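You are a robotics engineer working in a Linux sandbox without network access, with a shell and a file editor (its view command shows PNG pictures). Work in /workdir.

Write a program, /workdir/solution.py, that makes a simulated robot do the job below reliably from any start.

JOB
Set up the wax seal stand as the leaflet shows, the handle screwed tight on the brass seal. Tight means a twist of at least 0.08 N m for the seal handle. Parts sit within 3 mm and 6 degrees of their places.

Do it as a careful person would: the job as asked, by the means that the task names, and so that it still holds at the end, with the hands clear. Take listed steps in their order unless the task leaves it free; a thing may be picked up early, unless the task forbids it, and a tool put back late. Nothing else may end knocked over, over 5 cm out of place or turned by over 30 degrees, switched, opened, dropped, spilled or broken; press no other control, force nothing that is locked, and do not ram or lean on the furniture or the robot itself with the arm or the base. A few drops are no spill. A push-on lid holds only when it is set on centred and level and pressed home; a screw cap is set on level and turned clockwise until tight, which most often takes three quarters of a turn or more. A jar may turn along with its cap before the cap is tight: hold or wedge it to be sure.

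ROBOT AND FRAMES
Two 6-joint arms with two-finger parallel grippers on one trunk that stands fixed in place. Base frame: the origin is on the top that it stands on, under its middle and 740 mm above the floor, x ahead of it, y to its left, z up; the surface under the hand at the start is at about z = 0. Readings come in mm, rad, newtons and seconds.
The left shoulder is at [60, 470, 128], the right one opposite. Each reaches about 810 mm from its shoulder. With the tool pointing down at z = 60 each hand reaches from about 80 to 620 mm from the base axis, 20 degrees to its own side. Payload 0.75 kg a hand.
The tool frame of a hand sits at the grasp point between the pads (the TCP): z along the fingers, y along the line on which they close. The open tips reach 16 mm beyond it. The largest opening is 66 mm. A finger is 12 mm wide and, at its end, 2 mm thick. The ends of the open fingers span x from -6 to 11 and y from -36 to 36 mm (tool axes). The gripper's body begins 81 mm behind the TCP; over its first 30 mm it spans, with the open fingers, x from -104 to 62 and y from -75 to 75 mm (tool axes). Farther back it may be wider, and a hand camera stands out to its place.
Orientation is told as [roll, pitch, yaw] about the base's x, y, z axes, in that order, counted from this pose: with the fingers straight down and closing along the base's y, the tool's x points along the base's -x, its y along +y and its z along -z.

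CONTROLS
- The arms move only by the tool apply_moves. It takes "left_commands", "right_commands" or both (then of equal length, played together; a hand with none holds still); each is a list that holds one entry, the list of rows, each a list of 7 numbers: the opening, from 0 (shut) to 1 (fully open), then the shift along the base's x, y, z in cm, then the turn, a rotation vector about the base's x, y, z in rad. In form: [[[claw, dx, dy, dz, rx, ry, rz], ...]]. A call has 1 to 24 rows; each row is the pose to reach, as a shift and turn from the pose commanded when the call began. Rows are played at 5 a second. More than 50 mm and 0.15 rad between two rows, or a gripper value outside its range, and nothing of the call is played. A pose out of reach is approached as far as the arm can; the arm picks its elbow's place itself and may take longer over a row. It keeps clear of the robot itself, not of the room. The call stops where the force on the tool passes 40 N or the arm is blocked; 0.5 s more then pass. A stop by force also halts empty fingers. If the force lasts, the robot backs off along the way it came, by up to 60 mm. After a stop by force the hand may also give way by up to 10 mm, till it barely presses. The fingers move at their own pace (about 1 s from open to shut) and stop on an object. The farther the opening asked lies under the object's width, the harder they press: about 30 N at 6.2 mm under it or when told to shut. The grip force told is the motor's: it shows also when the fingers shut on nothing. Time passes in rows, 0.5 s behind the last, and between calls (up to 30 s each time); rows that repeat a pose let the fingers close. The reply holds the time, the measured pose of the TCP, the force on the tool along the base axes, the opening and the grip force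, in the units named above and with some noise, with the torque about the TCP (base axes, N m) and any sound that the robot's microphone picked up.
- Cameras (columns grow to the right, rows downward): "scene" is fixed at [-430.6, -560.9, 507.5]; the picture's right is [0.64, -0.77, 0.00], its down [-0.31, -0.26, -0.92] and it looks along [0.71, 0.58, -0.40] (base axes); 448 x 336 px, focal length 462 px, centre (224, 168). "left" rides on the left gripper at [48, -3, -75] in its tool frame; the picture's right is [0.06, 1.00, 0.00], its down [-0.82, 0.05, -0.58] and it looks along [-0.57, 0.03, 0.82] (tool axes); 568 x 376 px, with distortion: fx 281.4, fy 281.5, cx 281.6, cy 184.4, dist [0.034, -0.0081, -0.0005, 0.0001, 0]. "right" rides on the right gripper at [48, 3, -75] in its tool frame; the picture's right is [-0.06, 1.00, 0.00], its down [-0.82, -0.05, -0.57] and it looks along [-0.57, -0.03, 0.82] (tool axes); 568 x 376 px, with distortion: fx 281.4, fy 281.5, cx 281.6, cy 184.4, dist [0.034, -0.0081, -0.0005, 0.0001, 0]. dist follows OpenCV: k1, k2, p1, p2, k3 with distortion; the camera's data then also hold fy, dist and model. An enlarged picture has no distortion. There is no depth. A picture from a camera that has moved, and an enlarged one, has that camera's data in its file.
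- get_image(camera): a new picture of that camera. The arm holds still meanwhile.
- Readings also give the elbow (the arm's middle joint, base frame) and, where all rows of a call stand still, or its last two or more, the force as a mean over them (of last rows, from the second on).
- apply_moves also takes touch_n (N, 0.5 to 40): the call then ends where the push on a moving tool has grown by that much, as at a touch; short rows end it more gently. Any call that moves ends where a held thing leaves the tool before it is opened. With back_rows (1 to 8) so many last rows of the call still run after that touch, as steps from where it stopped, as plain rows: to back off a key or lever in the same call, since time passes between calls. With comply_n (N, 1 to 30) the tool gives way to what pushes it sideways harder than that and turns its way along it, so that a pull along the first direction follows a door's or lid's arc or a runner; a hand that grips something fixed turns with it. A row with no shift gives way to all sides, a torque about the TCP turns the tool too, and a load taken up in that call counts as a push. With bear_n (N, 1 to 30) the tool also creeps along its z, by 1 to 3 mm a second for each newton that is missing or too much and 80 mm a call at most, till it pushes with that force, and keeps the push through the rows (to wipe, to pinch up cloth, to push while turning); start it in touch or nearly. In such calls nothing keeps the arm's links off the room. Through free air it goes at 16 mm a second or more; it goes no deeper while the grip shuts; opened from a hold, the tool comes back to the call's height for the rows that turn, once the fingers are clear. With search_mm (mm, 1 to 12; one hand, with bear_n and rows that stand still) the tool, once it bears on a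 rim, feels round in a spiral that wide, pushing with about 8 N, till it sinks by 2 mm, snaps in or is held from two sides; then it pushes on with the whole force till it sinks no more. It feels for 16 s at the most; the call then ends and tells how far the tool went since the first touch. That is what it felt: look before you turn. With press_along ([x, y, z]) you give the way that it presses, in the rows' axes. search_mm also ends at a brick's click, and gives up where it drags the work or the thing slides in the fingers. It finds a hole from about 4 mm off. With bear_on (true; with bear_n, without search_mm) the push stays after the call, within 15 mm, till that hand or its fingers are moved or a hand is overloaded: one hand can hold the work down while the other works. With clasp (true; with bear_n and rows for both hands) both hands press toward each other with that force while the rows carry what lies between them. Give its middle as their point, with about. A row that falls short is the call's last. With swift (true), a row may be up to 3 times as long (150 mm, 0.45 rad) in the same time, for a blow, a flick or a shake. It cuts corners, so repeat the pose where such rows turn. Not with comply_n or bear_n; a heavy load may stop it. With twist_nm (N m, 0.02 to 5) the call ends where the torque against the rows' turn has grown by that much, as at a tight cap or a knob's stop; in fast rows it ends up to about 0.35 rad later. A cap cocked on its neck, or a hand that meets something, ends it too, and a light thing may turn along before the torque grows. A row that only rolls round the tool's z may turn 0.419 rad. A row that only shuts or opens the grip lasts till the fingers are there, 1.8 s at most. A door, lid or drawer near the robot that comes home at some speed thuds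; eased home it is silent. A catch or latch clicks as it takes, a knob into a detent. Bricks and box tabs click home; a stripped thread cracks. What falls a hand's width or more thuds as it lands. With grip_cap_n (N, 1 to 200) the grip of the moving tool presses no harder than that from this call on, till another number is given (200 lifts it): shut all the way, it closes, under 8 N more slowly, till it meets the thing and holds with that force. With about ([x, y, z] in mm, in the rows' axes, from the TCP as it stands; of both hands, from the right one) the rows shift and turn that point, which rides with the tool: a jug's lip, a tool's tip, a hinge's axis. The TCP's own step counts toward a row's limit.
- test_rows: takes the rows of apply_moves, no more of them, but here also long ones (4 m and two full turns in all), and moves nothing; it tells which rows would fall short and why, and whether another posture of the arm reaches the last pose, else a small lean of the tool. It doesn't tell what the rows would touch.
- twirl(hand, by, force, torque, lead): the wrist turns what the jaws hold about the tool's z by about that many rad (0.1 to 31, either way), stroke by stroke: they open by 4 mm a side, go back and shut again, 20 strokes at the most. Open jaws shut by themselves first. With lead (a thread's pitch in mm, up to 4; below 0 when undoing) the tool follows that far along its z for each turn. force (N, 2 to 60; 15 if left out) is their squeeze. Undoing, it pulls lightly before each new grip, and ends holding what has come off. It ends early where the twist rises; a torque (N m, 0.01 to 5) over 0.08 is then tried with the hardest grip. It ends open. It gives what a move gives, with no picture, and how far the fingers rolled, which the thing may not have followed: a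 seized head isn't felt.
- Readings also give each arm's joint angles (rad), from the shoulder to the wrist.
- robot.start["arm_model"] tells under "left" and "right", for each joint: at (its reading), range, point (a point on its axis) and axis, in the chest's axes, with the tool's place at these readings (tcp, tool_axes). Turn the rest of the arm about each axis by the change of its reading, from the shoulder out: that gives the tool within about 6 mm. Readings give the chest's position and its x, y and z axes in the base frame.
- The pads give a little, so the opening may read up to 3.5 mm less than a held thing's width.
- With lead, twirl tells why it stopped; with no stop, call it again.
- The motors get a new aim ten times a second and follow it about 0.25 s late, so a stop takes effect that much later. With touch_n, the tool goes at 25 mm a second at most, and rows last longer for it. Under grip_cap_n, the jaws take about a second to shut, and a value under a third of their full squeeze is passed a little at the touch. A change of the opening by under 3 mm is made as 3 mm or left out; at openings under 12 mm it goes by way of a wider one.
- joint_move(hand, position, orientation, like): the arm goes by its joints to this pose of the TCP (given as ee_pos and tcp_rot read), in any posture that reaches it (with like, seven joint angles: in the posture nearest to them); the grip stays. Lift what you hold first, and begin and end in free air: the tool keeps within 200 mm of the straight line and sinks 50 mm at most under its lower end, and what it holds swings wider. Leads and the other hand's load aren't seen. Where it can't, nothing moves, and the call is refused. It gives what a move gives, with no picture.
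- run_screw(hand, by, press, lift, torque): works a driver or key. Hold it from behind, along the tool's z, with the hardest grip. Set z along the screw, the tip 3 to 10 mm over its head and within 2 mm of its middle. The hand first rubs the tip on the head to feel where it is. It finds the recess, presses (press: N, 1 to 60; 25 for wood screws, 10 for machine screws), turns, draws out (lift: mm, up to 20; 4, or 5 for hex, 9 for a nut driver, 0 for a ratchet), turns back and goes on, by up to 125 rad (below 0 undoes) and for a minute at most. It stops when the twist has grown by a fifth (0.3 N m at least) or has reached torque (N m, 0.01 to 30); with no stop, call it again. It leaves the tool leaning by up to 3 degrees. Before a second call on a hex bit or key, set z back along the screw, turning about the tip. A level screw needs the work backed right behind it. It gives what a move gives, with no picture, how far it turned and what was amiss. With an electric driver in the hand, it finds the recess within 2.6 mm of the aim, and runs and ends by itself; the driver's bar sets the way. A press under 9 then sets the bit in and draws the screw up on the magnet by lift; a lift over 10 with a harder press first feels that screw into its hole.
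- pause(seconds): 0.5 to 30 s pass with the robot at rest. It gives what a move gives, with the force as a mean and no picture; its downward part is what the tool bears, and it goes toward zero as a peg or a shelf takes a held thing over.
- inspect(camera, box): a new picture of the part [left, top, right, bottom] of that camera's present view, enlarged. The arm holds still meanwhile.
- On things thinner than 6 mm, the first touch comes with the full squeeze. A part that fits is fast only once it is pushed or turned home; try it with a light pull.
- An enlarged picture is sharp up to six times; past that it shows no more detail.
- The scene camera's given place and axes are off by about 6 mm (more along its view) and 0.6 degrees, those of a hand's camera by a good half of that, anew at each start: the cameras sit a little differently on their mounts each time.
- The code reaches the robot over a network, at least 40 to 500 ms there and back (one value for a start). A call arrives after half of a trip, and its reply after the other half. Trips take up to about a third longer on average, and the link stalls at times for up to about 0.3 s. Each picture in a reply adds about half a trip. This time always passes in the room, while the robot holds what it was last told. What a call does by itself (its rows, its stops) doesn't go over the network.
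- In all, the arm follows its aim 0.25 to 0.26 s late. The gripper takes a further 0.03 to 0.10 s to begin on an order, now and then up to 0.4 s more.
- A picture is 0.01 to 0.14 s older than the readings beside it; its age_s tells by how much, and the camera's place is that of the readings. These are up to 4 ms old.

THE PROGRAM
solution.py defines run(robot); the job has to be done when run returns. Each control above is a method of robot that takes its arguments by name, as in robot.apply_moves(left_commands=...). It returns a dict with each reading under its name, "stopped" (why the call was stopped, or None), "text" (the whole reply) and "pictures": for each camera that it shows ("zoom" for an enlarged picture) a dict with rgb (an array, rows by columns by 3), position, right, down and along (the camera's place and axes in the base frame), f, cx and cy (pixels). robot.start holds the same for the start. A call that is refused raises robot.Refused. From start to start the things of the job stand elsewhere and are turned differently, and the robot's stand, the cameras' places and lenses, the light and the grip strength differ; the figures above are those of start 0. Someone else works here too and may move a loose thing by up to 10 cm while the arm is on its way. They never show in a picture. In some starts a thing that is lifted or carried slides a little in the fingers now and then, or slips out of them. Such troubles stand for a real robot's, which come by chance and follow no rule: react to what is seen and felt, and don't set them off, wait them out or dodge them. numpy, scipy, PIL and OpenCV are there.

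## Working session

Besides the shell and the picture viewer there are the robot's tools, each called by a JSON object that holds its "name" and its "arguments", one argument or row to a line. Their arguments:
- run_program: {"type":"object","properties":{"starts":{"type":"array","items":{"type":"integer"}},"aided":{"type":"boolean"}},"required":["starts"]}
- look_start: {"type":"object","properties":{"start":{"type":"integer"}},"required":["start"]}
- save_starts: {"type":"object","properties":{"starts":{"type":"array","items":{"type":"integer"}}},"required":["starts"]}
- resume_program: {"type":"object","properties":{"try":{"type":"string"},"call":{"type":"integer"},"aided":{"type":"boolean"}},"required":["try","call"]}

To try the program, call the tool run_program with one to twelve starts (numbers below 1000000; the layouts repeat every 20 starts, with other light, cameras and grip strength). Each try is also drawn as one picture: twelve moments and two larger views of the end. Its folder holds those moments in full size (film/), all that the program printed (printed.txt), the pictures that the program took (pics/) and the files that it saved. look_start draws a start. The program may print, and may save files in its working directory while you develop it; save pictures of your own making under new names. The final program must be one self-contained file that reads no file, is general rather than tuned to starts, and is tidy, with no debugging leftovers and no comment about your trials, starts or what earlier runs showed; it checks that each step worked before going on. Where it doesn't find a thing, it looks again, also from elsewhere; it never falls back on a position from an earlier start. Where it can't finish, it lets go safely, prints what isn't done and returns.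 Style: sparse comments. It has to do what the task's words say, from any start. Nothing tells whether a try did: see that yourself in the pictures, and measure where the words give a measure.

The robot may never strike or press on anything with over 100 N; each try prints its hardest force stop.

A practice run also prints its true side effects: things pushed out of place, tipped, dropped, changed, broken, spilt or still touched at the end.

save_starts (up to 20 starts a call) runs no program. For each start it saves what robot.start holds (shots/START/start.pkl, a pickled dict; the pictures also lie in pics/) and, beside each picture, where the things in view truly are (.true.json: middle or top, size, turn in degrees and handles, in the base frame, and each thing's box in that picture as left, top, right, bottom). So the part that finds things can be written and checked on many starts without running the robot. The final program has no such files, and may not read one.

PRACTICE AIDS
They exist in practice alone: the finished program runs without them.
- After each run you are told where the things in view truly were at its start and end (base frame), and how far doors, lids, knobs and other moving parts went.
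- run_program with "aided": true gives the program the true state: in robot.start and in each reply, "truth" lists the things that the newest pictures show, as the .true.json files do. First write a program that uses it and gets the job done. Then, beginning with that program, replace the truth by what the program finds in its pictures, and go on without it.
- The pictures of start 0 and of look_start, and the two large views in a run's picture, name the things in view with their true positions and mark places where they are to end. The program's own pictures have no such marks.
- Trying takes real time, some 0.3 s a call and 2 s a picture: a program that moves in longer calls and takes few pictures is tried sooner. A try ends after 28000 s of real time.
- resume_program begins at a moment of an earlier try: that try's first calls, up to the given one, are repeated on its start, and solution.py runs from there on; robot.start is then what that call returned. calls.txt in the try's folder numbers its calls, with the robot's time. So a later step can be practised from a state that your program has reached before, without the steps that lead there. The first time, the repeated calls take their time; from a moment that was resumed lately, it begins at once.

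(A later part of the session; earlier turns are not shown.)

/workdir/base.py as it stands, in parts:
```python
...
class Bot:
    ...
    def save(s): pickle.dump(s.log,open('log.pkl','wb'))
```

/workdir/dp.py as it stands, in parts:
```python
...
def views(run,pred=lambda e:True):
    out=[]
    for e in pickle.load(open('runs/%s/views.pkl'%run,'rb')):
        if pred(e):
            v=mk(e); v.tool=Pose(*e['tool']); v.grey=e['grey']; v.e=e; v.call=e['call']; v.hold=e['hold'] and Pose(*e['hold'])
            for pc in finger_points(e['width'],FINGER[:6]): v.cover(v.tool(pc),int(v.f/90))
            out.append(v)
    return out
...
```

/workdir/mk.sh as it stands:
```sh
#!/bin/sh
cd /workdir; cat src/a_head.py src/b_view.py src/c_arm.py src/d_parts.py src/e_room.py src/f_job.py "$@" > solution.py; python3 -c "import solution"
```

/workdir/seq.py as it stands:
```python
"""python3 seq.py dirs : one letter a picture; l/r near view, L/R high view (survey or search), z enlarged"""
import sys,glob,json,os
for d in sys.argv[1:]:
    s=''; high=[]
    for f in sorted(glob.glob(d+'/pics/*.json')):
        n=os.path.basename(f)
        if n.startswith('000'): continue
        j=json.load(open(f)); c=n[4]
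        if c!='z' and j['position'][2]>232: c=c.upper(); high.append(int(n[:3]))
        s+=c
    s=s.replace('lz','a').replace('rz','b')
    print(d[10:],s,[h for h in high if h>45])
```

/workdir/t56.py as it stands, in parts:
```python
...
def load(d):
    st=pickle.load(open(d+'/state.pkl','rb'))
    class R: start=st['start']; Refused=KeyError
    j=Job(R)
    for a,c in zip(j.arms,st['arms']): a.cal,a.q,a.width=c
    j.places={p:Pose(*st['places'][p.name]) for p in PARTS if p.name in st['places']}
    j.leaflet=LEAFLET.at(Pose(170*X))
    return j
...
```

```bash
cd /workdir; for d in runs/070_*; do echo == $d; awk '/TOPPLED/{f=1} f' $d/log.txt | grep -aE "TOPPL|TROUBLE|in_place|search spoon|seat [lr]|measure -> spoon|plan ->|CALL" | grep -av "move TROUBLE" | sed 's/  */ /g; s/in_place -> True \([a-z ]*\) miss.*/OK \1/' | cut -c1-110 | head -24; done; python3 - <<'E'
import pickle,cv2,numpy as np
from PIL import Image
V=pickle.load(open('runs/070_start486/views.pkl','rb'))
ims=[]
for d in V[-12:]:
    im=cv2.resize(d['rgb'],(340,226)); cv2.putText(im,str(d['call']),(2,12),0,.45,(0,255,0),1); ims.append(im)
Image.fromarray(np.vstack([np.hstack(ims[i:i+4]) for i in range(0,12,4)])).save('m.png')
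E
```

```text
== runs/070_start482
 171 TOPPLED [ -3.48 3.09 112.3 ] [ 0. 0. 91.]
 178 OK stove
 178 search spoon 
 182 measure -> spoon [ 0.99 -0.55 82.72] [16.8 16.3 87.8] tilt 21 0.60
 182 plan -> spoon left grasp [ 5.59 52.36 92.14] [-116.7 -114.5 21.3] lean 21 goal [ 0. 0. 82.3] [ 0. 0. 90.]
 189 measure -> spoon [-0.21 -0.12 82.93] [17.4 16.7 87.8] tilt 22 0.82
 205 TOPPLED [ 9.05 -10.9 112.3 ] [ 0. 0. 115.3]
 212 OK stove
 212 search spoon 
 217 measure -> spoon [ 5.08 16.06 91.2 ] [-28.2 30.5 111.1] tilt 35 0.52
 217 plan -> spoon left grasp [-31.06 86.34 49.28] [ 88.9 137.8 -27.9] lean 24 goal [ 0. 0. 82.3] [ 0. 0. 90.]
 226 measure -> spoon [ 4.6 17.23 92.3 ] [-27.7 31.8 110.8] tilt 36 0.75
 235 seat left 
 261 OK spoon
== runs/070_start484
 200 TOPPLED [ -2.91 4.03 112.3 ] [ 0. 0. 89.6]
 207 OK stove
 207 search spoon 
 211 measure -> spoon [ 0.28 -0.41 81.62] [ 8.7 9.5 89.8] tilt 12 0.81
 211 plan -> spoon left grasp [ 2.15 53.74 91.25] [-123.1 -124.8 19.6] lean 13 goal [ 0. 0. 82.3] [ 0. 0. 90.]
 218 measure -> spoon [-0.29 0.03 83.31] [ 9.7 10. 89.7] tilt 13 0.79
 230 TOPPLED [-20.14 20.36 112.3 ] [ 0. 0. 89.6]
 237 OK stove
 237 search spoon 
 241 measure -> spoon [-32.25 56.33 45.88] [17.5 27.9 75.6] tilt 31 0.69
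 241 plan -> spoon left grasp [-18.15 108.39 45.68] [-124.5 -100. 36.9] lean 31 goal [ 0. 0. 82.3] [ 0. 0. 90.
 245 measure -> spoon [-33.56 55.82 47.07] [-36.3 -4. 80.2] tilt 34 0.62
 245 plan -> spoon left grasp [-27.19 108.7 38.59] [110. 96.9 4.8] lean 34 goal [ 0. 0. 82.3] [ 0. 0. 90.] Tru
 250 measure -> spoon [-33.46 55.89 46.05] [-37.5 -5.1 80.4] tilt 35 0.72
 259 seat left 
 278 OK spoon
== runs/070_start486
 206 TOPPLED [ 2.48 4.21 112.3 ] [ 0. 0. 90.1]
 213 OK stove
 213 search spoon 
 217 measure -> spoon [ 0.98 -0.3 81.36] [-12.7 -10.7 89.7] tilt 15 0.81
 217 plan -> spoon left grasp [-1.59 51.85 89.53] [120.2 122.4 20.9] lean 16 goal [ 0. 0. 82.3] [ 0. 0. 90.] T
 224 measure -> spoon [ 1.1 0.57 82.46] [-10.2 -9.9 89.6] tilt 13 0.83
 237 TOPPLED [-17.18 -16.17 112.3 ] [ 0. 0. 71.9]
 244 OK stove
 244 search spoon 
 249 measure -> spoon [-19.86 29.06 83.24] [-30.8 22.2 61.9] tilt 36 0.34
 249 plan -> spoon left grasp [17.7 91.74 50.69] [139.7 78.6 -43.1] lean 33 goal [-17.56 178.32 21.46] [-1. 3.
 256 measure -> spoon [-15.44 28.99 91.71] [-30.7 27. 62.4] tilt 39 0.34
 256 plan -> spoon left grasp [23.02 95.61 48.32] [ 66. -115.4 24.9] lean 49 goal [ 96.68 112.44 21.46] [ -4.2
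 264 measure -> spoon [-19.17 25.05 91.69] [-33. 22.4 62.9] tilt 38 0.59
 274 CALL apply_moves {} stopped in row 4 (left hand): the held thing left the tool; the commanded pose is now
 274 set_down TROUBLE a move was stopped: stopped in row 4 (left hand): the held thing left the tool; the comm
 281 OK stove
 281 search spoon 
 285 measure -> spoon [-72.49 24.7 22.53] [ -8.8 -15.8 7.8] tilt 18 0.76
 300 measure -> spoon [-72.29 25.1 23.83] [-12.6 -15.7 7.3] tilt 20 0.74
 307 measure -> spoon [-72.38 25.05 23.92] [-12.7 -15.6 7.3] tilt 20 0.74
 314 measure -> spoon [-72.26 25.17 23.68] [-12.4 -15.6 7.4] tilt 20 0.74
 321 measure -> spoon [-72.25 24.94 24.1 ] [-12.5 -15.5 7.3] tilt 20 0.71
 328 measure -> spoon [-72.27 24.83 24.29] [-12.6 -15.4 7.3] tilt 20 0.73
== runs/070_start531
 159 TOPPLED [ 2.1 -7.82 112.3 ] [ 0. 0. 95.6]
 166 OK stove
 166 search spoon 
 171 measure -> spoon [ 0.5 -1.92 82. ] [-9.2 -9.1 89.3] tilt 12 0.65
 171 plan -> spoon left grasp [-1.16 51.1 91.77] [121.5 120.7 12.3] lean 12 goal [ 0. 0. 82.3] [ 0. 0. 90.] Tr
 179 measure -> spoon [ 0.61 -0.4 83.03] [-8.8 -8.5 89.5] tilt 11 0.83
 195 TOPPLED [-21.88 10.16 112.3 ] [ 0. 0. 105.4]
 202 OK stove
 202 search spoon 
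 206 measure -> spoon [ 0.85 52.75 44.24] [-27.4 -1.3 176.4] tilt 18 0.83
 206 plan -> spoon left grasp [-53.77 54.14 37.65] [ 2.1 156.4 1. ] lean 24 goal [ 0. 0. 82.3] [ 0. 0. 90.] Tr
 214 measure -> spoon [ 0.69 52.47 45.93] [-27.7 1.9 176.1] tilt 18 0.67
 225 seat left 
 245 OK spoon
```

View /workdir/m.png

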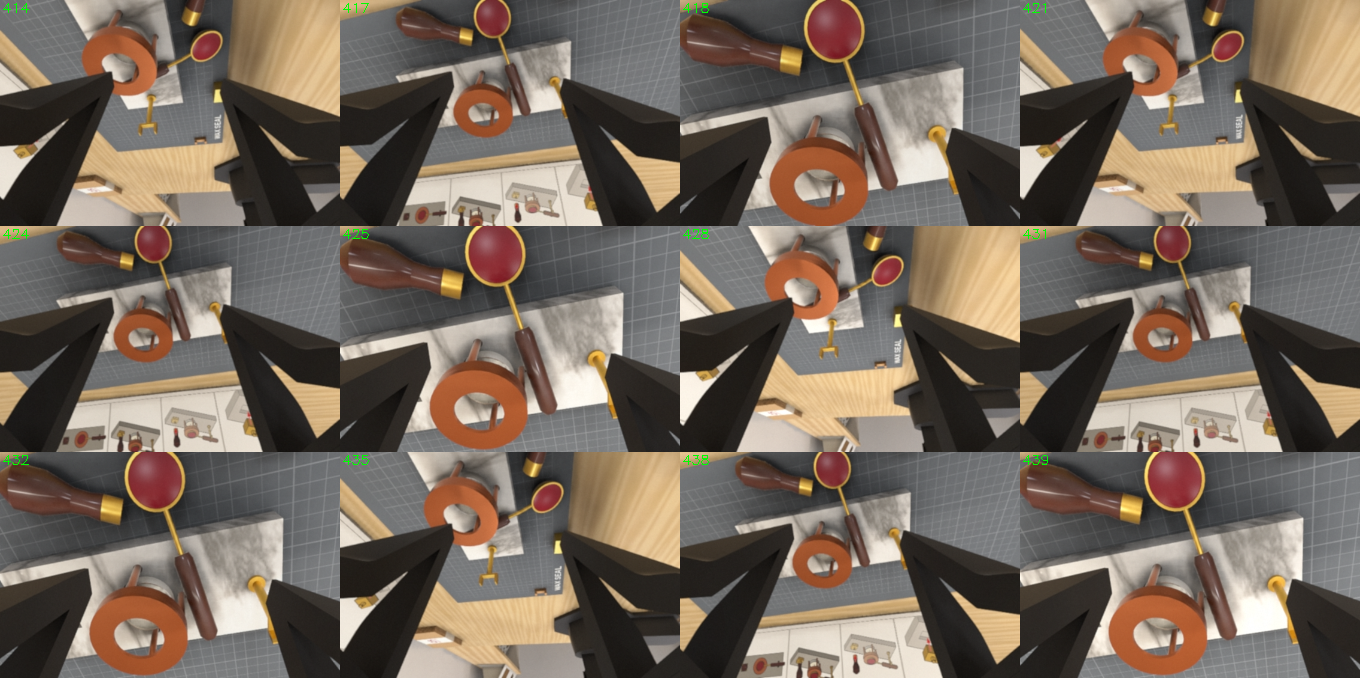

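```bash
cd /workdir; ./mk.sh; awk 'length>120' solution.py; grep -nE "pickle|open\(|_log|import " solution.py; cp solution.py final_candidate4.py
```

```text
7:import copy
8:from contextlib import suppress
9:from functools import cached_property, reduce
10:from itertools import product
12:import cv2
13:import numpy as np
14:from scipy.optimize import least_squares
15:from scipy.spatial.transform import Rotation
```

{"name": "run_program", "arguments": {
  "starts": [541,542,543,544,545,546,547,548,549,550,551,552]
}}

```text
start 541: the program ran to its end; ended at 784 s after 457 calls; force stops 0; side effects: none; picture: runs/071_start541/film.png
truly, at the start (base frame, mm): tea light middle [334.0, 185.0, 15.0], turned -46.0 degrees; wax stove middle [357.0, 35.0, 35.0], turned -45.0 degrees; melting spoon middle [170.0, 222.0, 14.0], turned 7.0 degrees; brass seal middle [132.0, -231.0, 17.0], turned -123.0 degrees; seal handle middle [227.0, -133.0, 20.0], turned -179.0 degrees; wax seal stand leaflet middle [526.0, -28.0, 133.0], turned -89.0 degrees; marble stand middle [245.0, 25.0, 47.0], turned -90.0 degrees; wax seal board middle [265.0, 25.0, 10.0], turned -90.0 degrees; jute twine middle [580.0, -405.0, 37.0], turned 90.0 degrees
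truly, at the end (base frame, mm): tea light middle [245.0, 24.0, 30.0], turned -87.0 degrees; wax stove middle [245.0, 24.0, 50.0], turned -89.0 degrees; melting spoon middle [245.0, 68.0, 80.0], turned -90.0 degrees; brass seal middle [245.0, -43.0, 36.0], turned 179.0 degrees; seal handle middle [245.0, -43.0, 75.0], turned 104.0 degrees; jute twine middle [580.0, -405.0, 37.0], turned 90.0 degrees; envelope pack middle [570.0, 515.0, 10.0], turned -83.0 degrees; marble stand middle [245.0, 25.0, 47.0], turned -90.0 degrees; wax seal board middle [265.0, 25.0, 10.0], turned -90.0 degrees
Done.

start 542: the program ran to its end; ended at 812 s after 446 calls; force stops 0; side effects: none; picture: runs/071_start542/film.png
truly, at the start (base frame, mm): tea light middle [306.0, 90.0, 15.0], turned 148.0 degrees; wax stove middle [301.0, -110.0, 35.0], turned 121.0 degrees; melting spoon middle [155.0, 246.0, 15.0], turned 25.0 degrees; brass seal middle [107.0, -220.0, 21.0], turned 28.0 degrees; seal handle middle [276.0, -206.0, 20.0], turned 94.0 degrees; wax seal stand leaflet middle [484.0, 8.0, 133.0], turned -94.0 degrees; marble stand middle [195.0, 25.0, 47.0], turned -90.0 degrees; wax seal board middle [215.0, 25.0, 10.0], turned -90.0 degrees; jute twine middle [530.0, -405.0, 37.0], turned 90.0 degrees
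truly, at the end (base frame, mm): tea light middle [195.0, 25.0, 30.0], turned 149.0 degrees; wax stove middle [195.0, 25.0, 50.0], turned 180.0 degrees; melting spoon middle [195.0, 69.0, 80.0], turned -90.0 degrees; brass seal middle [195.0, -43.0, 36.0], turned -2.0 degrees; seal handle middle [195.0, -43.0, 75.0], turned 104.0 degrees; jute twine middle [530.0, -405.0, 37.0], turned 90.0 degrees; marble stand middle [195.0, 25.0, 47.0], turned -90.0 degrees; wax seal board middle [215.0, 25.0, 10.0], turned -90.0 degrees; wax seal stand leaflet middle [484.0, 8.0, 133.0], turned -94.0 degrees
Done.

start 543: the program ran to its end; ended at 713 s after 540 calls; force stops 0; side effects: none; picture: runs/071_start543/film.png
truly, at the start (base frame, mm): tea light middle [290.0, 8.0, 15.0], turned -75.0 degrees; wax stove middle [281.0, -138.0, 35.0], turned 162.0 degrees; melting spoon middle [241.0, 254.0, 15.0], turned 14.0 degrees; brass seal middle [125.0, -185.0, 21.0], turned -173.0 degrees; seal handle middle [300.0, -233.0, 17.0], turned -90.0 degrees; wax seal stand leaflet middle [480.0, 91.0, 133.0], turned -86.0 degrees; marble stand middle [195.0, 25.0, 47.0], turned -90.0 degrees; wax seal board middle [215.0, 25.0, 10.0], turned -90.0 degrees; jute twine middle [530.0, -405.0, 37.0], turned 90.0 degrees
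truly, at the end (base frame, mm): tea light middle [195.0, 24.0, 30.0], turned -71.0 degrees; wax stove middle [194.0, 25.0, 50.0], turned 180.0 degrees; melting spoon middle [195.0, 69.0, 80.0], turned -91.0 degrees; brass seal middle [195.0, -43.0, 36.0], turned 178.0 degrees; seal handle middle [195.0, -43.0, 75.0], turned -140.0 degrees; jute twine middle [530.0, -405.0, 37.0], turned 90.0 degrees; wax seal stand leaflet middle [480.0, 91.0, 133.0], turned -86.0 degrees; marble stand middle [195.0, 25.0, 47.0], turned -90.0 degrees
Done.

start 544: the program ran to its end; ended at 691 s after 439 calls; force stops 0; side effects: none; picture: runs/071_start544/film.png
truly, at the start (base frame, mm): tea light middle [256.0, 159.0, 15.0], turned -71.0 degrees; wax stove middle [357.0, -197.0, 35.0], turned 124.0 degrees; melting spoon middle [140.0, 169.0, 12.0], turned -74.0 degrees; brass seal middle [151.0, -242.0, 21.0], turned 65.0 degrees; marble stand middle [245.0, -25.0, 47.0], turned -90.0 degrees; wax seal board middle [265.0, -25.0, 10.0], turned -90.0 degrees; wax seal stand leaflet middle [524.0, 43.0, 133.0], turned -87.0 degrees
truly, at the end (base frame, mm): tea light middle [245.0, -25.0, 30.0], turned -65.0 degrees; wax stove middle [245.0, -25.0, 50.0], turned 180.0 degrees; melting spoon middle [245.0, 19.0, 80.0], turned -90.0 degrees; brass seal middle [245.0, -93.0, 36.0], turned 88.0 degrees; seal handle middle [245.0, -93.0, 75.0], turned 169.0 degrees; jute twine middle [580.0, -455.0, 37.0], turned 90.0 degrees; wax seal stand leaflet middle [524.0, 43.0, 133.0], turned -87.0 degrees; marble stand middle [245.0, -25.0, 47.0], turned -90.0 degrees; wax seal board middle [265.0, -25.0, 10.0], turned -90.0 degrees
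Done.

start 545: the program ran to its end; ended at 753 s after 433 calls; force stops 0; side effects: none; picture: runs/071_start545/film.png
truly, at the start (base frame, mm): tea light middle [327.0, 71.0, 15.0], turned 165.0 degrees; wax stove middle [359.0, -58.0, 35.0], turned 161.0 degrees; melting spoon middle [198.0, 142.0, 15.0], turned 180.0 degrees; brass seal middle [232.0, -211.0, 21.0], turned -25.0 degrees; seal handle middle [285.0, -343.0, 17.0], turned -84.0 degrees; wax seal stand leaflet middle [541.0, -165.0, 133.0], turned -97.0 degrees; marble stand middle [245.0, -75.0, 47.0], turned -90.0 degrees; wax seal board middle [265.0, -75.0, 10.0], turned -90.0 degrees; jute twine middle [580.0, -505.0, 37.0], turned 90.0 degrees
truly, at the end (base frame, mm): tea light middle [244.0, -75.0, 30.0], turned 172.0 degrees; wax stove middle [245.0, -75.0, 50.0], turned 180.0 degrees; melting spoon middle [244.0, -32.0, 80.0], turned -90.0 degrees; brass seal middle [245.0, -143.0, 36.0], turned -2.0 degrees; seal handle middle [245.0, -143.0, 75.0], turned 10.0 degrees; jute twine middle [580.0, -505.0, 37.0], turned 90.0 degrees; wax seal stand leaflet middle [541.0, -165.0, 133.0], turned -97.0 degrees; marble stand middle [245.0, -75.0, 47.0], turned -90.0 degrees; wax seal board middle [265.0, -75.0, 10.0], turned -90.0 degrees
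Done.

start 546: the program ran to its end; ended at 701 s after 463 calls; force stops 0; side effects: none; picture: runs/071_start546/film.png
truly, at the start (base frame, mm): tea light middle [344.0, 138.0, 15.0], turned 166.0 degrees; wax stove middle [367.0, 25.0, 35.0], turned -9.0 degrees; melting spoon middle [265.0, 290.0, 11.0], turned 161.0 degrees; brass seal middle [152.0, 124.0, 21.0], turned 175.0 degrees; seal handle middle [176.0, -10.0, 20.0], turned 67.0 degrees; jute twine middle [580.0, -405.0, 37.0], turned 90.0 degrees; envelope pack middle [570.0, 515.0, 10.0], turned -83.0 degrees; wax seal stand leaflet middle [521.0, -5.0, 133.0], turned -92.0 degrees; marble stand middle [245.0, 25.0, 47.0], turned -90.0 degrees; wax seal board middle [265.0, 25.0, 10.0], turned -90.0 degrees
truly, at the end (base frame, mm): tea light middle [244.0, 25.0, 30.0], turned 172.0 degrees; wax stove middle [245.0, 25.0, 50.0], turned 0.0 degrees; melting spoon middle [245.0, 69.0, 80.0], turned -90.0 degrees; brass seal middle [245.0, -43.0, 36.0], turned -92.0 degrees; seal handle middle [245.0, -43.0, 75.0], turned -21.0 degrees; jute twine middle [580.0, -405.0, 37.0], turned 90.0 degrees; envelope pack middle [570.0, 515.0, 10.0], turned -83.0 degrees; marble stand middle [245.0, 25.0, 47.0], turned -90.0 degrees; wax seal board middle [265.0, 25.0, 10.0], turned -90.0 degrees
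Done.

start 547: the program ran to its end; ended at 712 s after 403 calls; force stops 0; side effects: none; picture: runs/071_start547/film.png
truly, at the start (base frame, mm): tea light middle [265.0, 135.0, 15.0], turned 14.0 degrees; wax stove middle [310.0, 57.0, 35.0], turned 27.0 degrees; melting spoon middle [106.0, 125.0, 15.0], turned -86.0 degrees; brass seal middle [124.0, -55.0, 21.0], turned 166.0 degrees; seal handle middle [105.0, -250.0, 19.0], turned 7.0 degrees; wax seal stand leaflet middle [505.0, 73.0, 133.0], turned -91.0 degrees; marble stand middle [195.0, -25.0, 47.0], turned -90.0 degrees; wax seal board middle [215.0, -25.0, 10.0], turned -90.0 degrees; jute twine middle [530.0, -455.0, 37.0], turned 90.0 degrees; envelope pack middle [520.0, 465.0, 10.0], turned -83.0 degrees
truly, at the end (base frame, mm): tea light middle [195.0, -25.0, 30.0], turned 4.0 degrees; wax stove middle [195.0, -25.0, 50.0], turned 0.0 degrees; melting spoon middle [195.0, 19.0, 80.0], turned -90.0 degrees; brass seal middle [195.0, -93.0, 36.0], turned 88.0 degrees; seal handle middle [195.0, -93.0, 75.0], turned 141.0 degrees; jute twine middle [530.0, -455.0, 37.0], turned 90.0 degrees; wax seal stand leaflet middle [505.0, 73.0, 133.0], turned -91.0 degrees; marble stand middle [195.0, -25.0, 47.0], turned -90.0 degrees
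Done.

start 548: the program ran to its end; ended at 854 s after 595 calls; force stops 0; side effects: none; picture: runs/071_start548/film.png
truly, at the start (base frame, mm): tea light middle [211.0, 230.0, 15.0], turned -34.0 degrees; wax stove middle [295.0, 29.0, 35.0], turned -71.0 degrees; melting spoon middle [121.0, 265.0, 14.0], turned -84.0 degrees; brass seal middle [124.0, -45.0, 21.0], turned 139.0 degrees; marble stand middle [195.0, 25.0, 47.0], turned -90.0 degrees; wax seal board middle [215.0, 25.0, 10.0], turned -90.0 degrees; envelope pack middle [520.0, 515.0, 10.0], turned -83.0 degrees; wax seal stand leaflet middle [481.0, 107.0, 133.0], turned -82.0 degrees
truly, at the end (base frame, mm): tea light middle [195.0, 26.0, 30.0], turned -39.0 degrees; wax stove middle [195.0, 26.0, 50.0], turned -90.0 degrees; melting spoon middle [195.0, 70.0, 80.0], turned -90.0 degrees; brass seal middle [195.0, -43.0, 36.0], turned 178.0 degrees; seal handle middle [195.0, -43.0, 75.0], turned 134.0 degrees; jute twine middle [530.0, -405.0, 37.0], turned 90.0 degrees; envelope pack middle [520.0, 515.0, 10.0], turned -83.0 degrees; wax seal stand leaflet middle [481.0, 107.0, 133.0], turned -82.0 degrees; marble stand middle [195.0, 25.0, 47.0], turned -90.0 degrees; wax seal board middle [215.0, 25.0, 10.0], turned -90.0 degrees
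Done.

start 549: the program ran to its end; ended at 627 s after 426 calls; force stops 0; side effects: none; picture: runs/071_start549/film.png
truly, at the start (base frame, mm): tea light middle [290.0, 191.0, 15.0], turned 78.0 degrees; wax stove middle [331.0, -54.0, 35.0], turned -1.0 degrees; melting spoon middle [170.0, 168.0, 15.0], turned -77.0 degrees; brass seal middle [192.0, -243.0, 21.0], turned 115.0 degrees; seal handle middle [263.0, -268.0, 20.0], turned 0.0 degrees; marble stand middle [195.0, -25.0, 47.0], turned -90.0 degrees; wax seal stand leaflet middle [499.0, 13.0, 133.0], turned -85.0 degrees; wax seal board middle [215.0, -25.0, 10.0], turned -90.0 degrees; jute twine middle [530.0, -455.0, 37.0], turned 90.0 degrees
truly, at the end (base frame, mm): tea light middle [195.0, -25.0, 30.0], turned 42.0 degrees; wax stove middle [195.0, -25.0, 50.0], turned 0.0 degrees; melting spoon middle [195.0, 19.0, 80.0], turned -90.0 degrees; brass seal middle [195.0, -93.0, 36.0], turned 178.0 degrees; seal handle middle [195.0, -93.0, 75.0], turned -25.0 degrees; jute twine middle [530.0, -455.0, 37.0], turned 90.0 degrees; envelope pack middle [520.0, 465.0, 10.0], turned -83.0 degrees
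Done.

start 550: the program ran to its end; ended at 812 s after 506 calls; force stops 0; side effects: none; picture: runs/071_start550/film.png
truly, at the start (base frame, mm): tea light middle [233.0, 233.0, 15.0], turned -117.0 degrees; wax stove middle [299.0, -62.0, 35.0], turned 71.0 degrees; melting spoon middle [77.0, 245.0, 12.0], turned 38.0 degrees; brass seal middle [271.0, -232.0, 21.0], turned -155.0 degrees; seal handle middle [96.0, -65.0, 18.0], turned 66.0 degrees; wax seal stand leaflet middle [469.0, 151.0, 133.0], turned -93.0 degrees; marble stand middle [195.0, 25.0, 47.0], turned -90.0 degrees; wax seal board middle [215.0, 25.0, 10.0], turned -90.0 degrees; jute twine middle [530.0, -405.0, 37.0], turned 90.0 degrees
truly, at the end (base frame, mm): tea light middle [194.0, 25.0, 30.0], turned -132.0 degrees; wax stove middle [195.0, 25.0, 50.0], turned 89.0 degrees; melting spoon middle [195.0, 69.0, 80.0], turned -90.0 degrees; brass seal middle [195.0, -43.0, 36.0], turned 178.0 degrees; seal handle middle [195.0, -43.0, 75.0], turned 137.0 degrees; jute twine middle [530.0, -405.0, 37.0], turned 90.0 degrees; wax seal stand leaflet middle [469.0, 151.0, 133.0], turned -93.0 degrees; marble stand middle [195.0, 25.0, 47.0], turned -90.0 degrees; wax seal board middle [215.0, 25.0, 10.0], turned -90.0 degrees
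Done.

start 551: the program ran to its end; ended at 805 s after 491 calls; force stops 0; side effects: none; picture: runs/071_start551/film.png
truly, at the start (base frame, mm): tea light middle [369.0, -92.0, 15.0], turned -30.0 degrees; wax stove middle [341.0, -221.0, 35.0], turned -157.0 degrees; melting spoon middle [357.0, 219.0, 11.0], turned 5.0 degrees; brass seal middle [162.0, 113.0, 21.0], turned -104.0 degrees; seal handle middle [238.0, -200.0, 20.0], turned -27.0 degrees; marble stand middle [245.0, -25.0, 47.0], turned -90.0 degrees; wax seal board middle [265.0, -25.0, 10.0], turned -90.0 degrees; wax seal stand leaflet middle [545.0, -77.0, 133.0], turned -91.0 degrees
truly, at the end (base frame, mm): tea light middle [244.0, -26.0, 30.0], turned -33.0 degrees; wax stove middle [245.0, -26.0, 50.0], turned -90.0 degrees; melting spoon middle [246.0, 18.0, 80.0], turned -90.0 degrees; brass seal middle [245.0, -93.0, 36.0], turned -92.0 degrees; seal handle middle [245.0, -93.0, 75.0], turned 143.0 degrees; jute twine middle [580.0, -455.0, 37.0], turned 90.0 degrees; envelope pack middle [570.0, 465.0, 10.0], turned -83.0 degrees; wax seal stand leaflet middle [545.0, -77.0, 133.0], turned -91.0 degrees; marble stand middle [245.0, -25.0, 47.0], turned -90.0 degrees; wax seal board middle [265.0, -25.0, 10.0], turned -90.0 degrees
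Done.

start 552: the program ran to its end; ended at 800 s after 469 calls; force stops 0; side effects: none; picture: runs/071_start552/film.png
truly, at the start (base frame, mm): tea light middle [345.0, 136.0, 15.0], turned 127.0 degrees; wax stove middle [336.0, -160.0, 35.0], turned 177.0 degrees; melting spoon middle [194.0, 218.0, 13.0], turned -85.0 degrees; brass seal middle [170.0, -23.0, 21.0], turned 79.0 degrees; seal handle middle [161.0, -227.0, 20.0], turned -109.0 degrees; marble stand middle [245.0, -25.0, 47.0], turned -90.0 degrees; wax seal board middle [265.0, -25.0, 10.0], turned -90.0 degrees; wax seal stand leaflet middle [525.0, -35.0, 133.0], turned -85.0 degrees
truly, at the end (base frame, mm): tea light middle [245.0, -24.0, 30.0], turned 92.0 degrees; wax stove middle [245.0, -25.0, 50.0], turned 179.0 degrees; melting spoon middle [244.0, 19.0, 80.0], turned -90.0 degrees; brass seal middle [245.0, -93.0, 36.0], turned -2.0 degrees; seal handle middle [245.0, -93.0, 75.0], turned 109.0 degrees; jute twine middle [580.0, -455.0, 37.0], turned 90.0 degrees; marble stand middle [245.0, -25.0, 47.0], turned -90.0 degrees; wax seal board middle [265.0, -25.0, 10.0], turned -90.0 degrees; wax seal stand leaflet middle [525.0, -35.0, 133.0], turned -85.0 degrees
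Done.
```

{"name": "run_program", "arguments": {
  "starts": [553,554,555,556,557,558,559,560]
}}

```text
start 553: the program ran to its end; ended at 831 s after 502 calls; force stops 0; side effects: none; picture: runs/072_start553/film.png
truly, at the start (base frame, mm): tea light middle [402.0, 180.0, 15.0], turned -72.0 degrees; wax stove middle [304.0, -147.0, 35.0], turned 41.0 degrees; melting spoon middle [242.0, 246.0, 15.0], turned 87.0 degrees; brass seal middle [254.0, -250.0, 16.0], turned 74.0 degrees; seal handle middle [193.0, -151.0, 16.0], turned -126.0 degrees; marble stand middle [295.0, 25.0, 47.0], turned -90.0 degrees; wax seal board middle [315.0, 25.0, 10.0], turned -90.0 degrees; wax seal stand leaflet middle [604.0, -34.0, 133.0], turned -90.0 degrees; jute twine middle [630.0, -405.0, 37.0], turned 90.0 degrees
truly, at the end (base frame, mm): tea light middle [295.0, 25.0, 30.0], turned -75.0 degrees; wax stove middle [295.0, 26.0, 50.0], turned 90.0 degrees; melting spoon middle [295.0, 69.0, 80.0], turned -90.0 degrees; brass seal middle [295.0, -43.0, 36.0], turned 178.0 degrees; seal handle middle [295.0, -43.0, 75.0], turned 140.0 degrees; jute twine middle [630.0, -405.0, 37.0], turned 90.0 degrees; marble stand middle [295.0, 25.0, 47.0], turned -90.0 degrees; wax seal board middle [315.0, 25.0, 10.0], turned -90.0 degrees
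Done.

start 554: the program ran to its end; ended at 995 s after 560 calls; force stops 0; side effects: none; picture: runs/072_start554/film.png
truly, at the start (base frame, mm): tea light middle [298.0, 97.0, 15.0], turned 177.0 degrees; wax stove middle [298.0, -86.0, 35.0], turned -18.0 degrees; melting spoon middle [91.0, 231.0, 11.0], turned -125.0 degrees; brass seal middle [117.0, -133.0, 21.0], turned 107.0 degrees; seal handle middle [28.0, -265.0, 12.0], turned -123.0 degrees; wax seal stand leaflet middle [479.0, 112.0, 133.0], turned -90.0 degrees; marble stand middle [195.0, 25.0, 47.0], turned -90.0 degrees; wax seal board middle [215.0, 25.0, 10.0], turned -90.0 degrees; jute twine middle [530.0, -405.0, 37.0], turned 90.0 degrees
truly, at the end (base frame, mm): tea light middle [195.0, 25.0, 30.0], turned 157.0 degrees; wax stove middle [195.0, 25.0, 50.0], turned 0.0 degrees; melting spoon middle [195.0, 68.0, 80.0], turned -90.0 degrees; brass seal middle [195.0, -43.0, 36.0], turned -2.0 degrees; seal handle middle [195.0, -43.0, 75.0], turned 60.0 degrees; jute twine middle [530.0, -405.0, 37.0], turned 90.0 degrees; envelope pack middle [520.0, 515.0, 10.0], turned -83.0 degrees; wax seal stand leaflet middle [479.0, 112.0, 133.0], turned -90.0 degrees; marble stand middle [195.0, 25.0, 47.0], turned -90.0 degrees
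Done.

start 555: the program ran to its end; ended at 858 s after 448 calls; force stops 0; side effects: none; picture: runs/072_start555/film.png
truly, at the start (base frame, mm): tea light middle [297.0, -58.0, 15.0], turned -164.0 degrees; wax stove middle [314.0, 100.0, 35.0], turned 67.0 degrees; melting spoon middle [159.0, 222.0, 15.0], turned -18.0 degrees; brass seal middle [214.0, -249.0, 16.0], turned -68.0 degrees; seal handle middle [131.0, -179.0, 20.0], turned 111.0 degrees; wax seal stand leaflet middle [514.0, 16.0, 133.0], turned -90.0 degrees; marble stand middle [195.0, 25.0, 47.0], turned -90.0 degrees; wax seal board middle [215.0, 25.0, 10.0], turned -90.0 degrees; jute twine middle [530.0, -405.0, 37.0], turned 90.0 degrees
truly, at the end (base frame, mm): tea light middle [195.0, 25.0, 30.0], turned -129.0 degrees; wax stove middle [195.0, 25.0, 50.0], turned 90.0 degrees; melting spoon middle [194.0, 69.0, 80.0], turned -90.0 degrees; brass seal middle [195.0, -43.0, 36.0], turned 88.0 degrees; seal handle middle [195.0, -43.0, 75.0], turned 142.0 degrees; jute twine middle [530.0, -405.0, 37.0], turned 90.0 degrees; marble stand middle [195.0, 25.0, 47.0], turned -90.0 degrees; wax seal stand leaflet middle [514.0, 16.0, 133.0], turned -90.0 degrees
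Done.

start 556: the program ran to its end; ended at 988 s after 571 calls; force stops 0; side effects: none; picture: runs/072_start556/film.png
truly, at the start (base frame, mm): tea light middle [345.0, 88.0, 15.0], turned -19.0 degrees; wax stove middle [262.0, -151.0, 35.0], turned 156.0 degrees; melting spoon middle [246.0, 305.0, 12.0], turned -85.0 degrees; brass seal middle [147.0, -187.0, 21.0], turned -3.0 degrees; seal handle middle [342.0, -214.0, 19.0], turned -96.0 degrees; marble stand middle [245.0, 25.0, 47.0], turned -90.0 degrees; wax seal board middle [265.0, 25.0, 10.0], turned -90.0 degrees; wax seal stand leaflet middle [535.0, -5.0, 133.0], turned -94.0 degrees
truly, at the end (base frame, mm): tea light middle [245.0, 25.0, 30.0], turned -18.0 degrees; wax stove middle [245.0, 25.0, 50.0], turned -180.0 degrees; melting spoon middle [245.0, 69.0, 80.0], turned -91.0 degrees; brass seal middle [244.0, -43.0, 36.0], turned -2.0 degrees; seal handle middle [244.0, -43.0, 75.0], turned -62.0 degrees; jute twine middle [580.0, -405.0, 37.0], turned 90.0 degrees; marble stand middle [245.0, 25.0, 47.0], turned -90.0 degrees; wax seal board middle [265.0, 25.0, 10.0], turned -90.0 degrees
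Done.

start 557: the program ran to its end; ended at 837 s after 480 calls; force stops 0; side effects: none; picture: runs/072_start557/film.png
truly, at the start (base frame, mm): tea light middle [338.0, 5.0, 14.0], turned 94.0 degrees; wax stove middle [294.0, -75.0, 35.0], turned -167.0 degrees; melting spoon middle [86.0, 197.0, 12.0], turned -17.0 degrees; brass seal middle [175.0, -152.0, 21.0], turned -17.0 degrees; seal handle middle [124.0, -187.0, 20.0], turned -61.0 degrees; wax seal stand leaflet middle [492.0, -61.0, 133.0], turned -89.0 degrees; marble stand middle [195.0, -25.0, 47.0], turned -90.0 degrees; wax seal board middle [215.0, -25.0, 10.0], turned -90.0 degrees; jute twine middle [530.0, -455.0, 37.0], turned 90.0 degrees
truly, at the end (base frame, mm): tea light middle [195.0, -25.0, 30.0], turned 94.0 degrees; wax stove middle [195.0, -25.0, 50.0], turned 180.0 degrees; melting spoon middle [195.0, 19.0, 80.0], turned -90.0 degrees; brass seal middle [195.0, -93.0, 36.0], turned -2.0 degrees; seal handle middle [195.0, -93.0, 75.0], turned -179.0 degrees; jute twine middle [530.0, -455.0, 37.0], turned 90.0 degrees; wax seal stand leaflet middle [492.0, -61.0, 133.0], turned -89.0 degrees; marble stand middle [195.0, -25.0, 47.0], turned -90.0 degrees
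Done.

start 558: the program ran to its end; ended at 821 s after 527 calls; force stops 0; side effects: none; picture: runs/072_start558/film.png
truly, at the start (base frame, mm): tea light middle [422.0, 127.0, 15.0], turned -105.0 degrees; wax stove middle [417.0, -291.0, 35.0], turned -27.0 degrees; melting spoon middle [256.0, 81.0, 15.0], turned -179.0 degrees; brass seal middle [291.0, -245.0, 21.0], turned 4.0 degrees; seal handle middle [287.0, -413.0, 12.0], turned -138.0 degrees; marble stand middle [295.0, -75.0, 47.0], turned -90.0 degrees; wax seal board middle [315.0, -75.0, 10.0], turned -90.0 degrees; wax seal stand leaflet middle [575.0, -127.0, 133.0], turned -91.0 degrees; jute twine middle [630.0, -505.0, 37.0], turned 90.0 degrees
truly, at the end (base frame, mm): tea light middle [295.0, -75.0, 30.0], turned -143.0 degrees; wax stove middle [295.0, -74.0, 50.0], turned 0.0 degrees; melting spoon middle [295.0, -31.0, 80.0], turned -91.0 degrees; brass seal middle [295.0, -143.0, 36.0], turned -2.0 degrees; seal handle middle [295.0, -143.0, 75.0], turned -126.0 degrees; jute twine middle [630.0, -505.0, 37.0], turned 90.0 degrees; marble stand middle [295.0, -75.0, 47.0], turned -90.0 degrees; wax seal stand leaflet middle [575.0, -127.0, 133.0], turned -91.0 degrees; wax seal board middle [315.0, -75.0, 10.0], turned -90.0 degrees
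Done.

start 559: the program ran to its end; ended at 690 s after 476 calls; force stops 0; side effects: none; picture: runs/072_start559/film.png
truly, at the start (base frame, mm): tea light middle [374.0, 1.0, 15.0], turned 173.0 degrees; wax stove middle [272.0, -212.0, 35.0], turned -146.0 degrees; melting spoon middle [215.0, 223.0, 15.0], turned 165.0 degrees; brass seal middle [147.0, -163.0, 21.0], turned 148.0 degrees; seal handle middle [366.0, -271.0, 20.0], turned -166.0 degrees; marble stand middle [245.0, -25.0, 47.0], turned -90.0 degrees; wax seal board middle [265.0, -25.0, 10.0], turned -90.0 degrees; wax seal stand leaflet middle [553.0, -113.0, 133.0], turned -91.0 degrees; jute twine middle [580.0, -455.0, 37.0], turned 90.0 degrees
truly, at the end (base frame, mm): tea light middle [245.0, -25.0, 30.0], turned 177.0 degrees; wax stove middle [245.0, -25.0, 50.0], turned -90.0 degrees; melting spoon middle [245.0, 18.0, 80.0], turned -90.0 degrees; brass seal middle [245.0, -93.0, 36.0], turned 178.0 degrees; seal handle middle [245.0, -93.0, 75.0], turned 154.0 degrees; jute twine middle [580.0, -455.0, 37.0], turned 90.0 degrees; wax seal stand leaflet middle [553.0, -113.0, 133.0], turned -91.0 degrees; marble stand middle [245.0, -25.0, 47.0], turned -90.0 degrees; wax seal board middle [265.0, -25.0, 10.0], turned -90.0 degrees
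Done.

start 560: the program ran to its end; ended at 805 s after 491 calls; force stops 0; side effects: none; picture: runs/072_start560/film.png
truly, at the start (base frame, mm): tea light middle [281.0, -31.0, 15.0], turned 124.0 degrees; wax stove middle [317.0, -195.0, 35.0], turned -108.0 degrees; melting spoon middle [261.0, 190.0, 11.0], turned 158.0 degrees; brass seal middle [103.0, -192.0, 21.0], turned 160.0 degrees; seal handle middle [158.0, -219.0, 20.0], turned 135.0 degrees; marble stand middle [195.0, -75.0, 47.0], turned -90.0 degrees; wax seal board middle [215.0, -75.0, 10.0], turned -90.0 degrees; wax seal stand leaflet middle [481.0, -130.0, 133.0], turned -92.0 degrees; jute twine middle [530.0, -505.0, 37.0], turned 90.0 degrees
truly, at the end (base frame, mm): tea light middle [194.0, -75.0, 30.0], turned 121.0 degrees; wax stove middle [195.0, -75.0, 50.0], turned -91.0 degrees; melting spoon middle [194.0, -32.0, 80.0], turned -90.0 degrees; brass seal middle [195.0, -143.0, 36.0], turned 88.0 degrees; seal handle middle [195.0, -143.0, 75.0], turned 154.0 degrees; jute twine middle [530.0, -505.0, 37.0], turned 90.0 degrees; envelope pack middle [520.0, 415.0, 10.0], turned -83.0 degrees; wax seal stand leaflet middle [481.0, -130.0, 133.0], turned -92.0 degrees; marble stand middle [195.0, -75.0, 47.0], turned -90.0 degrees; wax seal board middle [215.0, -75.0, 10.0], turned -90.0 degrees
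Done.
```

```bash
cd /workdir; cmp solution.py final_candidate4.py && echo same; python3 seq.py runs/071_* runs/072_* | cut -c1-220
```

```text
same
tart541 LRLLLLRRRRaaazaaazaaaaaaaalazaaaaalaaaaaabrbbbbbbrbbbrbbbbbbbbbbbbbbbbbab []
tart542 LRLLLLRRRRlaaaaaarbbbbbbalaaaaaarbbbbbbrbbbrbbbbbbbbbbbbbbbbbbbab []
tart543 LRLLLLRRRRlaaaaaaaaaaaaarbbbbbblaaaaaarbbbbbbbbbbrbbbrbbbbbbbbbbbbbbbbbab []
tart544 LRLLLLRRRRlaaaaaarbbbbbblaaaaaarbbbbbbbrbbbrbbbbbbbbbbbbbbbbbbab []
tart545 LRLLLLRRRRlaaaaaaaaarbbbbbbblaaaaaarbbbbbbrbbbrbbbbbbbbbbbbbbbbbab []
tart546 LRLLLLRRRRlaaaaaalaaaaaaalaaaaaalaaaaaaarbbbrbbbbbbbbbbbbbbbbbab []
tart547 LRLLLLRRRRlaaaaaalaaaaaalaaaaaarbbbbbbrbbbrbbbbbbbbbbbbbbbbbab []
tart548 LRLLLLRRRRlaaaaaaaalaaaaaaaaaalaaaaaaarbbbbbbbbbrbbbrbbbbbbbbbbbbbbbbbbbab []
tart549 LRLLLLRRRRaaaaaaabrbbbbbblaaaaaarbbbbbbrbbbrbrbbbbbbbbbbbbbbbbbab []
tart550 LRLLLLRRRRlaaaaaarbbbbbblaaaaaaaarbbbbbbbrbbbrbbbrbbbbbbbbbbbbbbbbbab []
tart551 LRLLLLRRRRrbbbbbbbrbbbbbbbbbblaaaaaalaaaLzlaaaaaarbbbrbbbbbbbbbbbbbbbbbab [259]
tart552 LRLLLLRRRRlaaaaaarbbbbbblaaaaaarbbbbbbbbbrbbbrbbbbbbbbbbbbbbbbbbab []
tart553 LRLLLLRRRRlaaaaaarbbbbbblaaaaaarbbbbbbbbbbrbbbbbbrbbbrbbbbbbbbbbbbbbbbbab []
tart554 LRLLLLRRRRlaazzLzLLLzlalaaaaaaarbbbbbblaaaaaarbbaRzrbbbrbbbrbbbbbbrbbbrbbbbbbbbbbbbbbbbbab [58, 62, 66, 68, 252]
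tart555 LRLLLLRRRRrbbbbbbbazaaaaaaalaaaaaarbbbbbbbbrbbbrbbbbbbbbbbbbbbbbbab []
tart556 LRLLLLRRRRlaaaaaabrbzbbbbbalaaaLzalaaLzlaaaaaarbbaRzrbbbbbbbbbbrbbbrbbbbbbbbbbbbbbbbbab [177, 214, 288]
tart557 LRLLLLRRRRrbbbrbbbbbbbrbbbbbbbblaaaaaaarbbbbbbrbbbrbbbbbbbbbbbbbbbbbab []
tart558 LRLLLLRRRRLRLRLRlRLzRzalaaaaaabrbbbbbblaaaaaarbbbbbbrbbbrbbbbbbbbbbbbbbbbbbbbbab [50, 56, 60, 65, 74, 79, 85]
tart559 LRLLLLRRRRrbbbbbbbrbbbbbbalaaaaaabrbbbbbbbrbbbrbbbrbbbbbbbbbbbbbbbbbab []
tart560 LRLLLLRRRRrbbbbbbbrbzrbbbbbbbbblaaaaaarbbbbbbrbbbrbbbbbbbbbbbbbbbbbbbab []
```

```bash
cd /workdir && cmp solution.py final_candidate4.py && echo same && wc -l solution.py && grep -nE "open\(|imwrite|imread|pickle|np\.save|np\.load|truth" solution.py; cat mo.py; echo ----; cat seq.py; ls runs | tail -22
```

```text
same
1868 solution.py
"""python3 mo.py run:from:count ... : one row of enlarged pictures for each, counted from picture number `from` of the non-start pictures"""
import sys,glob,os,cv2,numpy as np
from PIL import Image
rows=[]
for a in sys.argv[1:]:
    d,i,n=a.split(':'); d=glob.glob('runs/06*_start'+d)[-1]
    fs=[f for f in sorted(glob.glob(d+'/pics/*.png')) if not os.path.basename(f).startswith('000')]
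    ev=[]
    for k,f in enumerate(fs):
        if 'zoom' in f and 'zoom' not in fs[k-1]: ev[-1]=f
        else: ev.append(f)
    ims=[]
    for f in ev[int(i):int(i)+int(n)]:
        im=np.array(Image.open(f).convert('RGB').resize((180,130))); cv2.putText(im,d.split('start')[1]+' '+os.path.basename(f)[:5],(2,12),0,.42,(0,255,0),1); ims.append(im)
    rows.append(np.hstack(ims))
w=max(r.shape[1] for r in rows)
Image.fromarray(np.vstack([np.pad(r,((0,2),(0,w-r.shape[1]),(0,0))) for r in rows])).save('m.png')
----
"""python3 seq.py dirs : one letter a picture; l/r near view, L/R high view (survey or search), z enlarged"""
import sys,glob,json,os
for d in sys.argv[1:]:
    s=''; high=[]
    for f in sorted(glob.glob(d+'/pics/*.json')):
        n=os.path.basename(f)
        if n.startswith('000'): continue
        j=json.load(open(f)); c=n[4]
        if c!='z' and j['position'][2]>232: c=c.upper(); high.append(int(n[:3]))
        s+=c
    s=s.replace('lz','a').replace('rz','b')
    print(d[10:],s,[h for h in high if h>45])
070_start486
070_start531
071_start541
071_start542
071_start543
071_start544
071_start545
071_start546
071_start547
071_start548
071_start549
071_start550
071_start551
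071_start552
072_start553
072_start554
072_start555
072_start556
072_start557
072_start558
072_start559
072_start560
```

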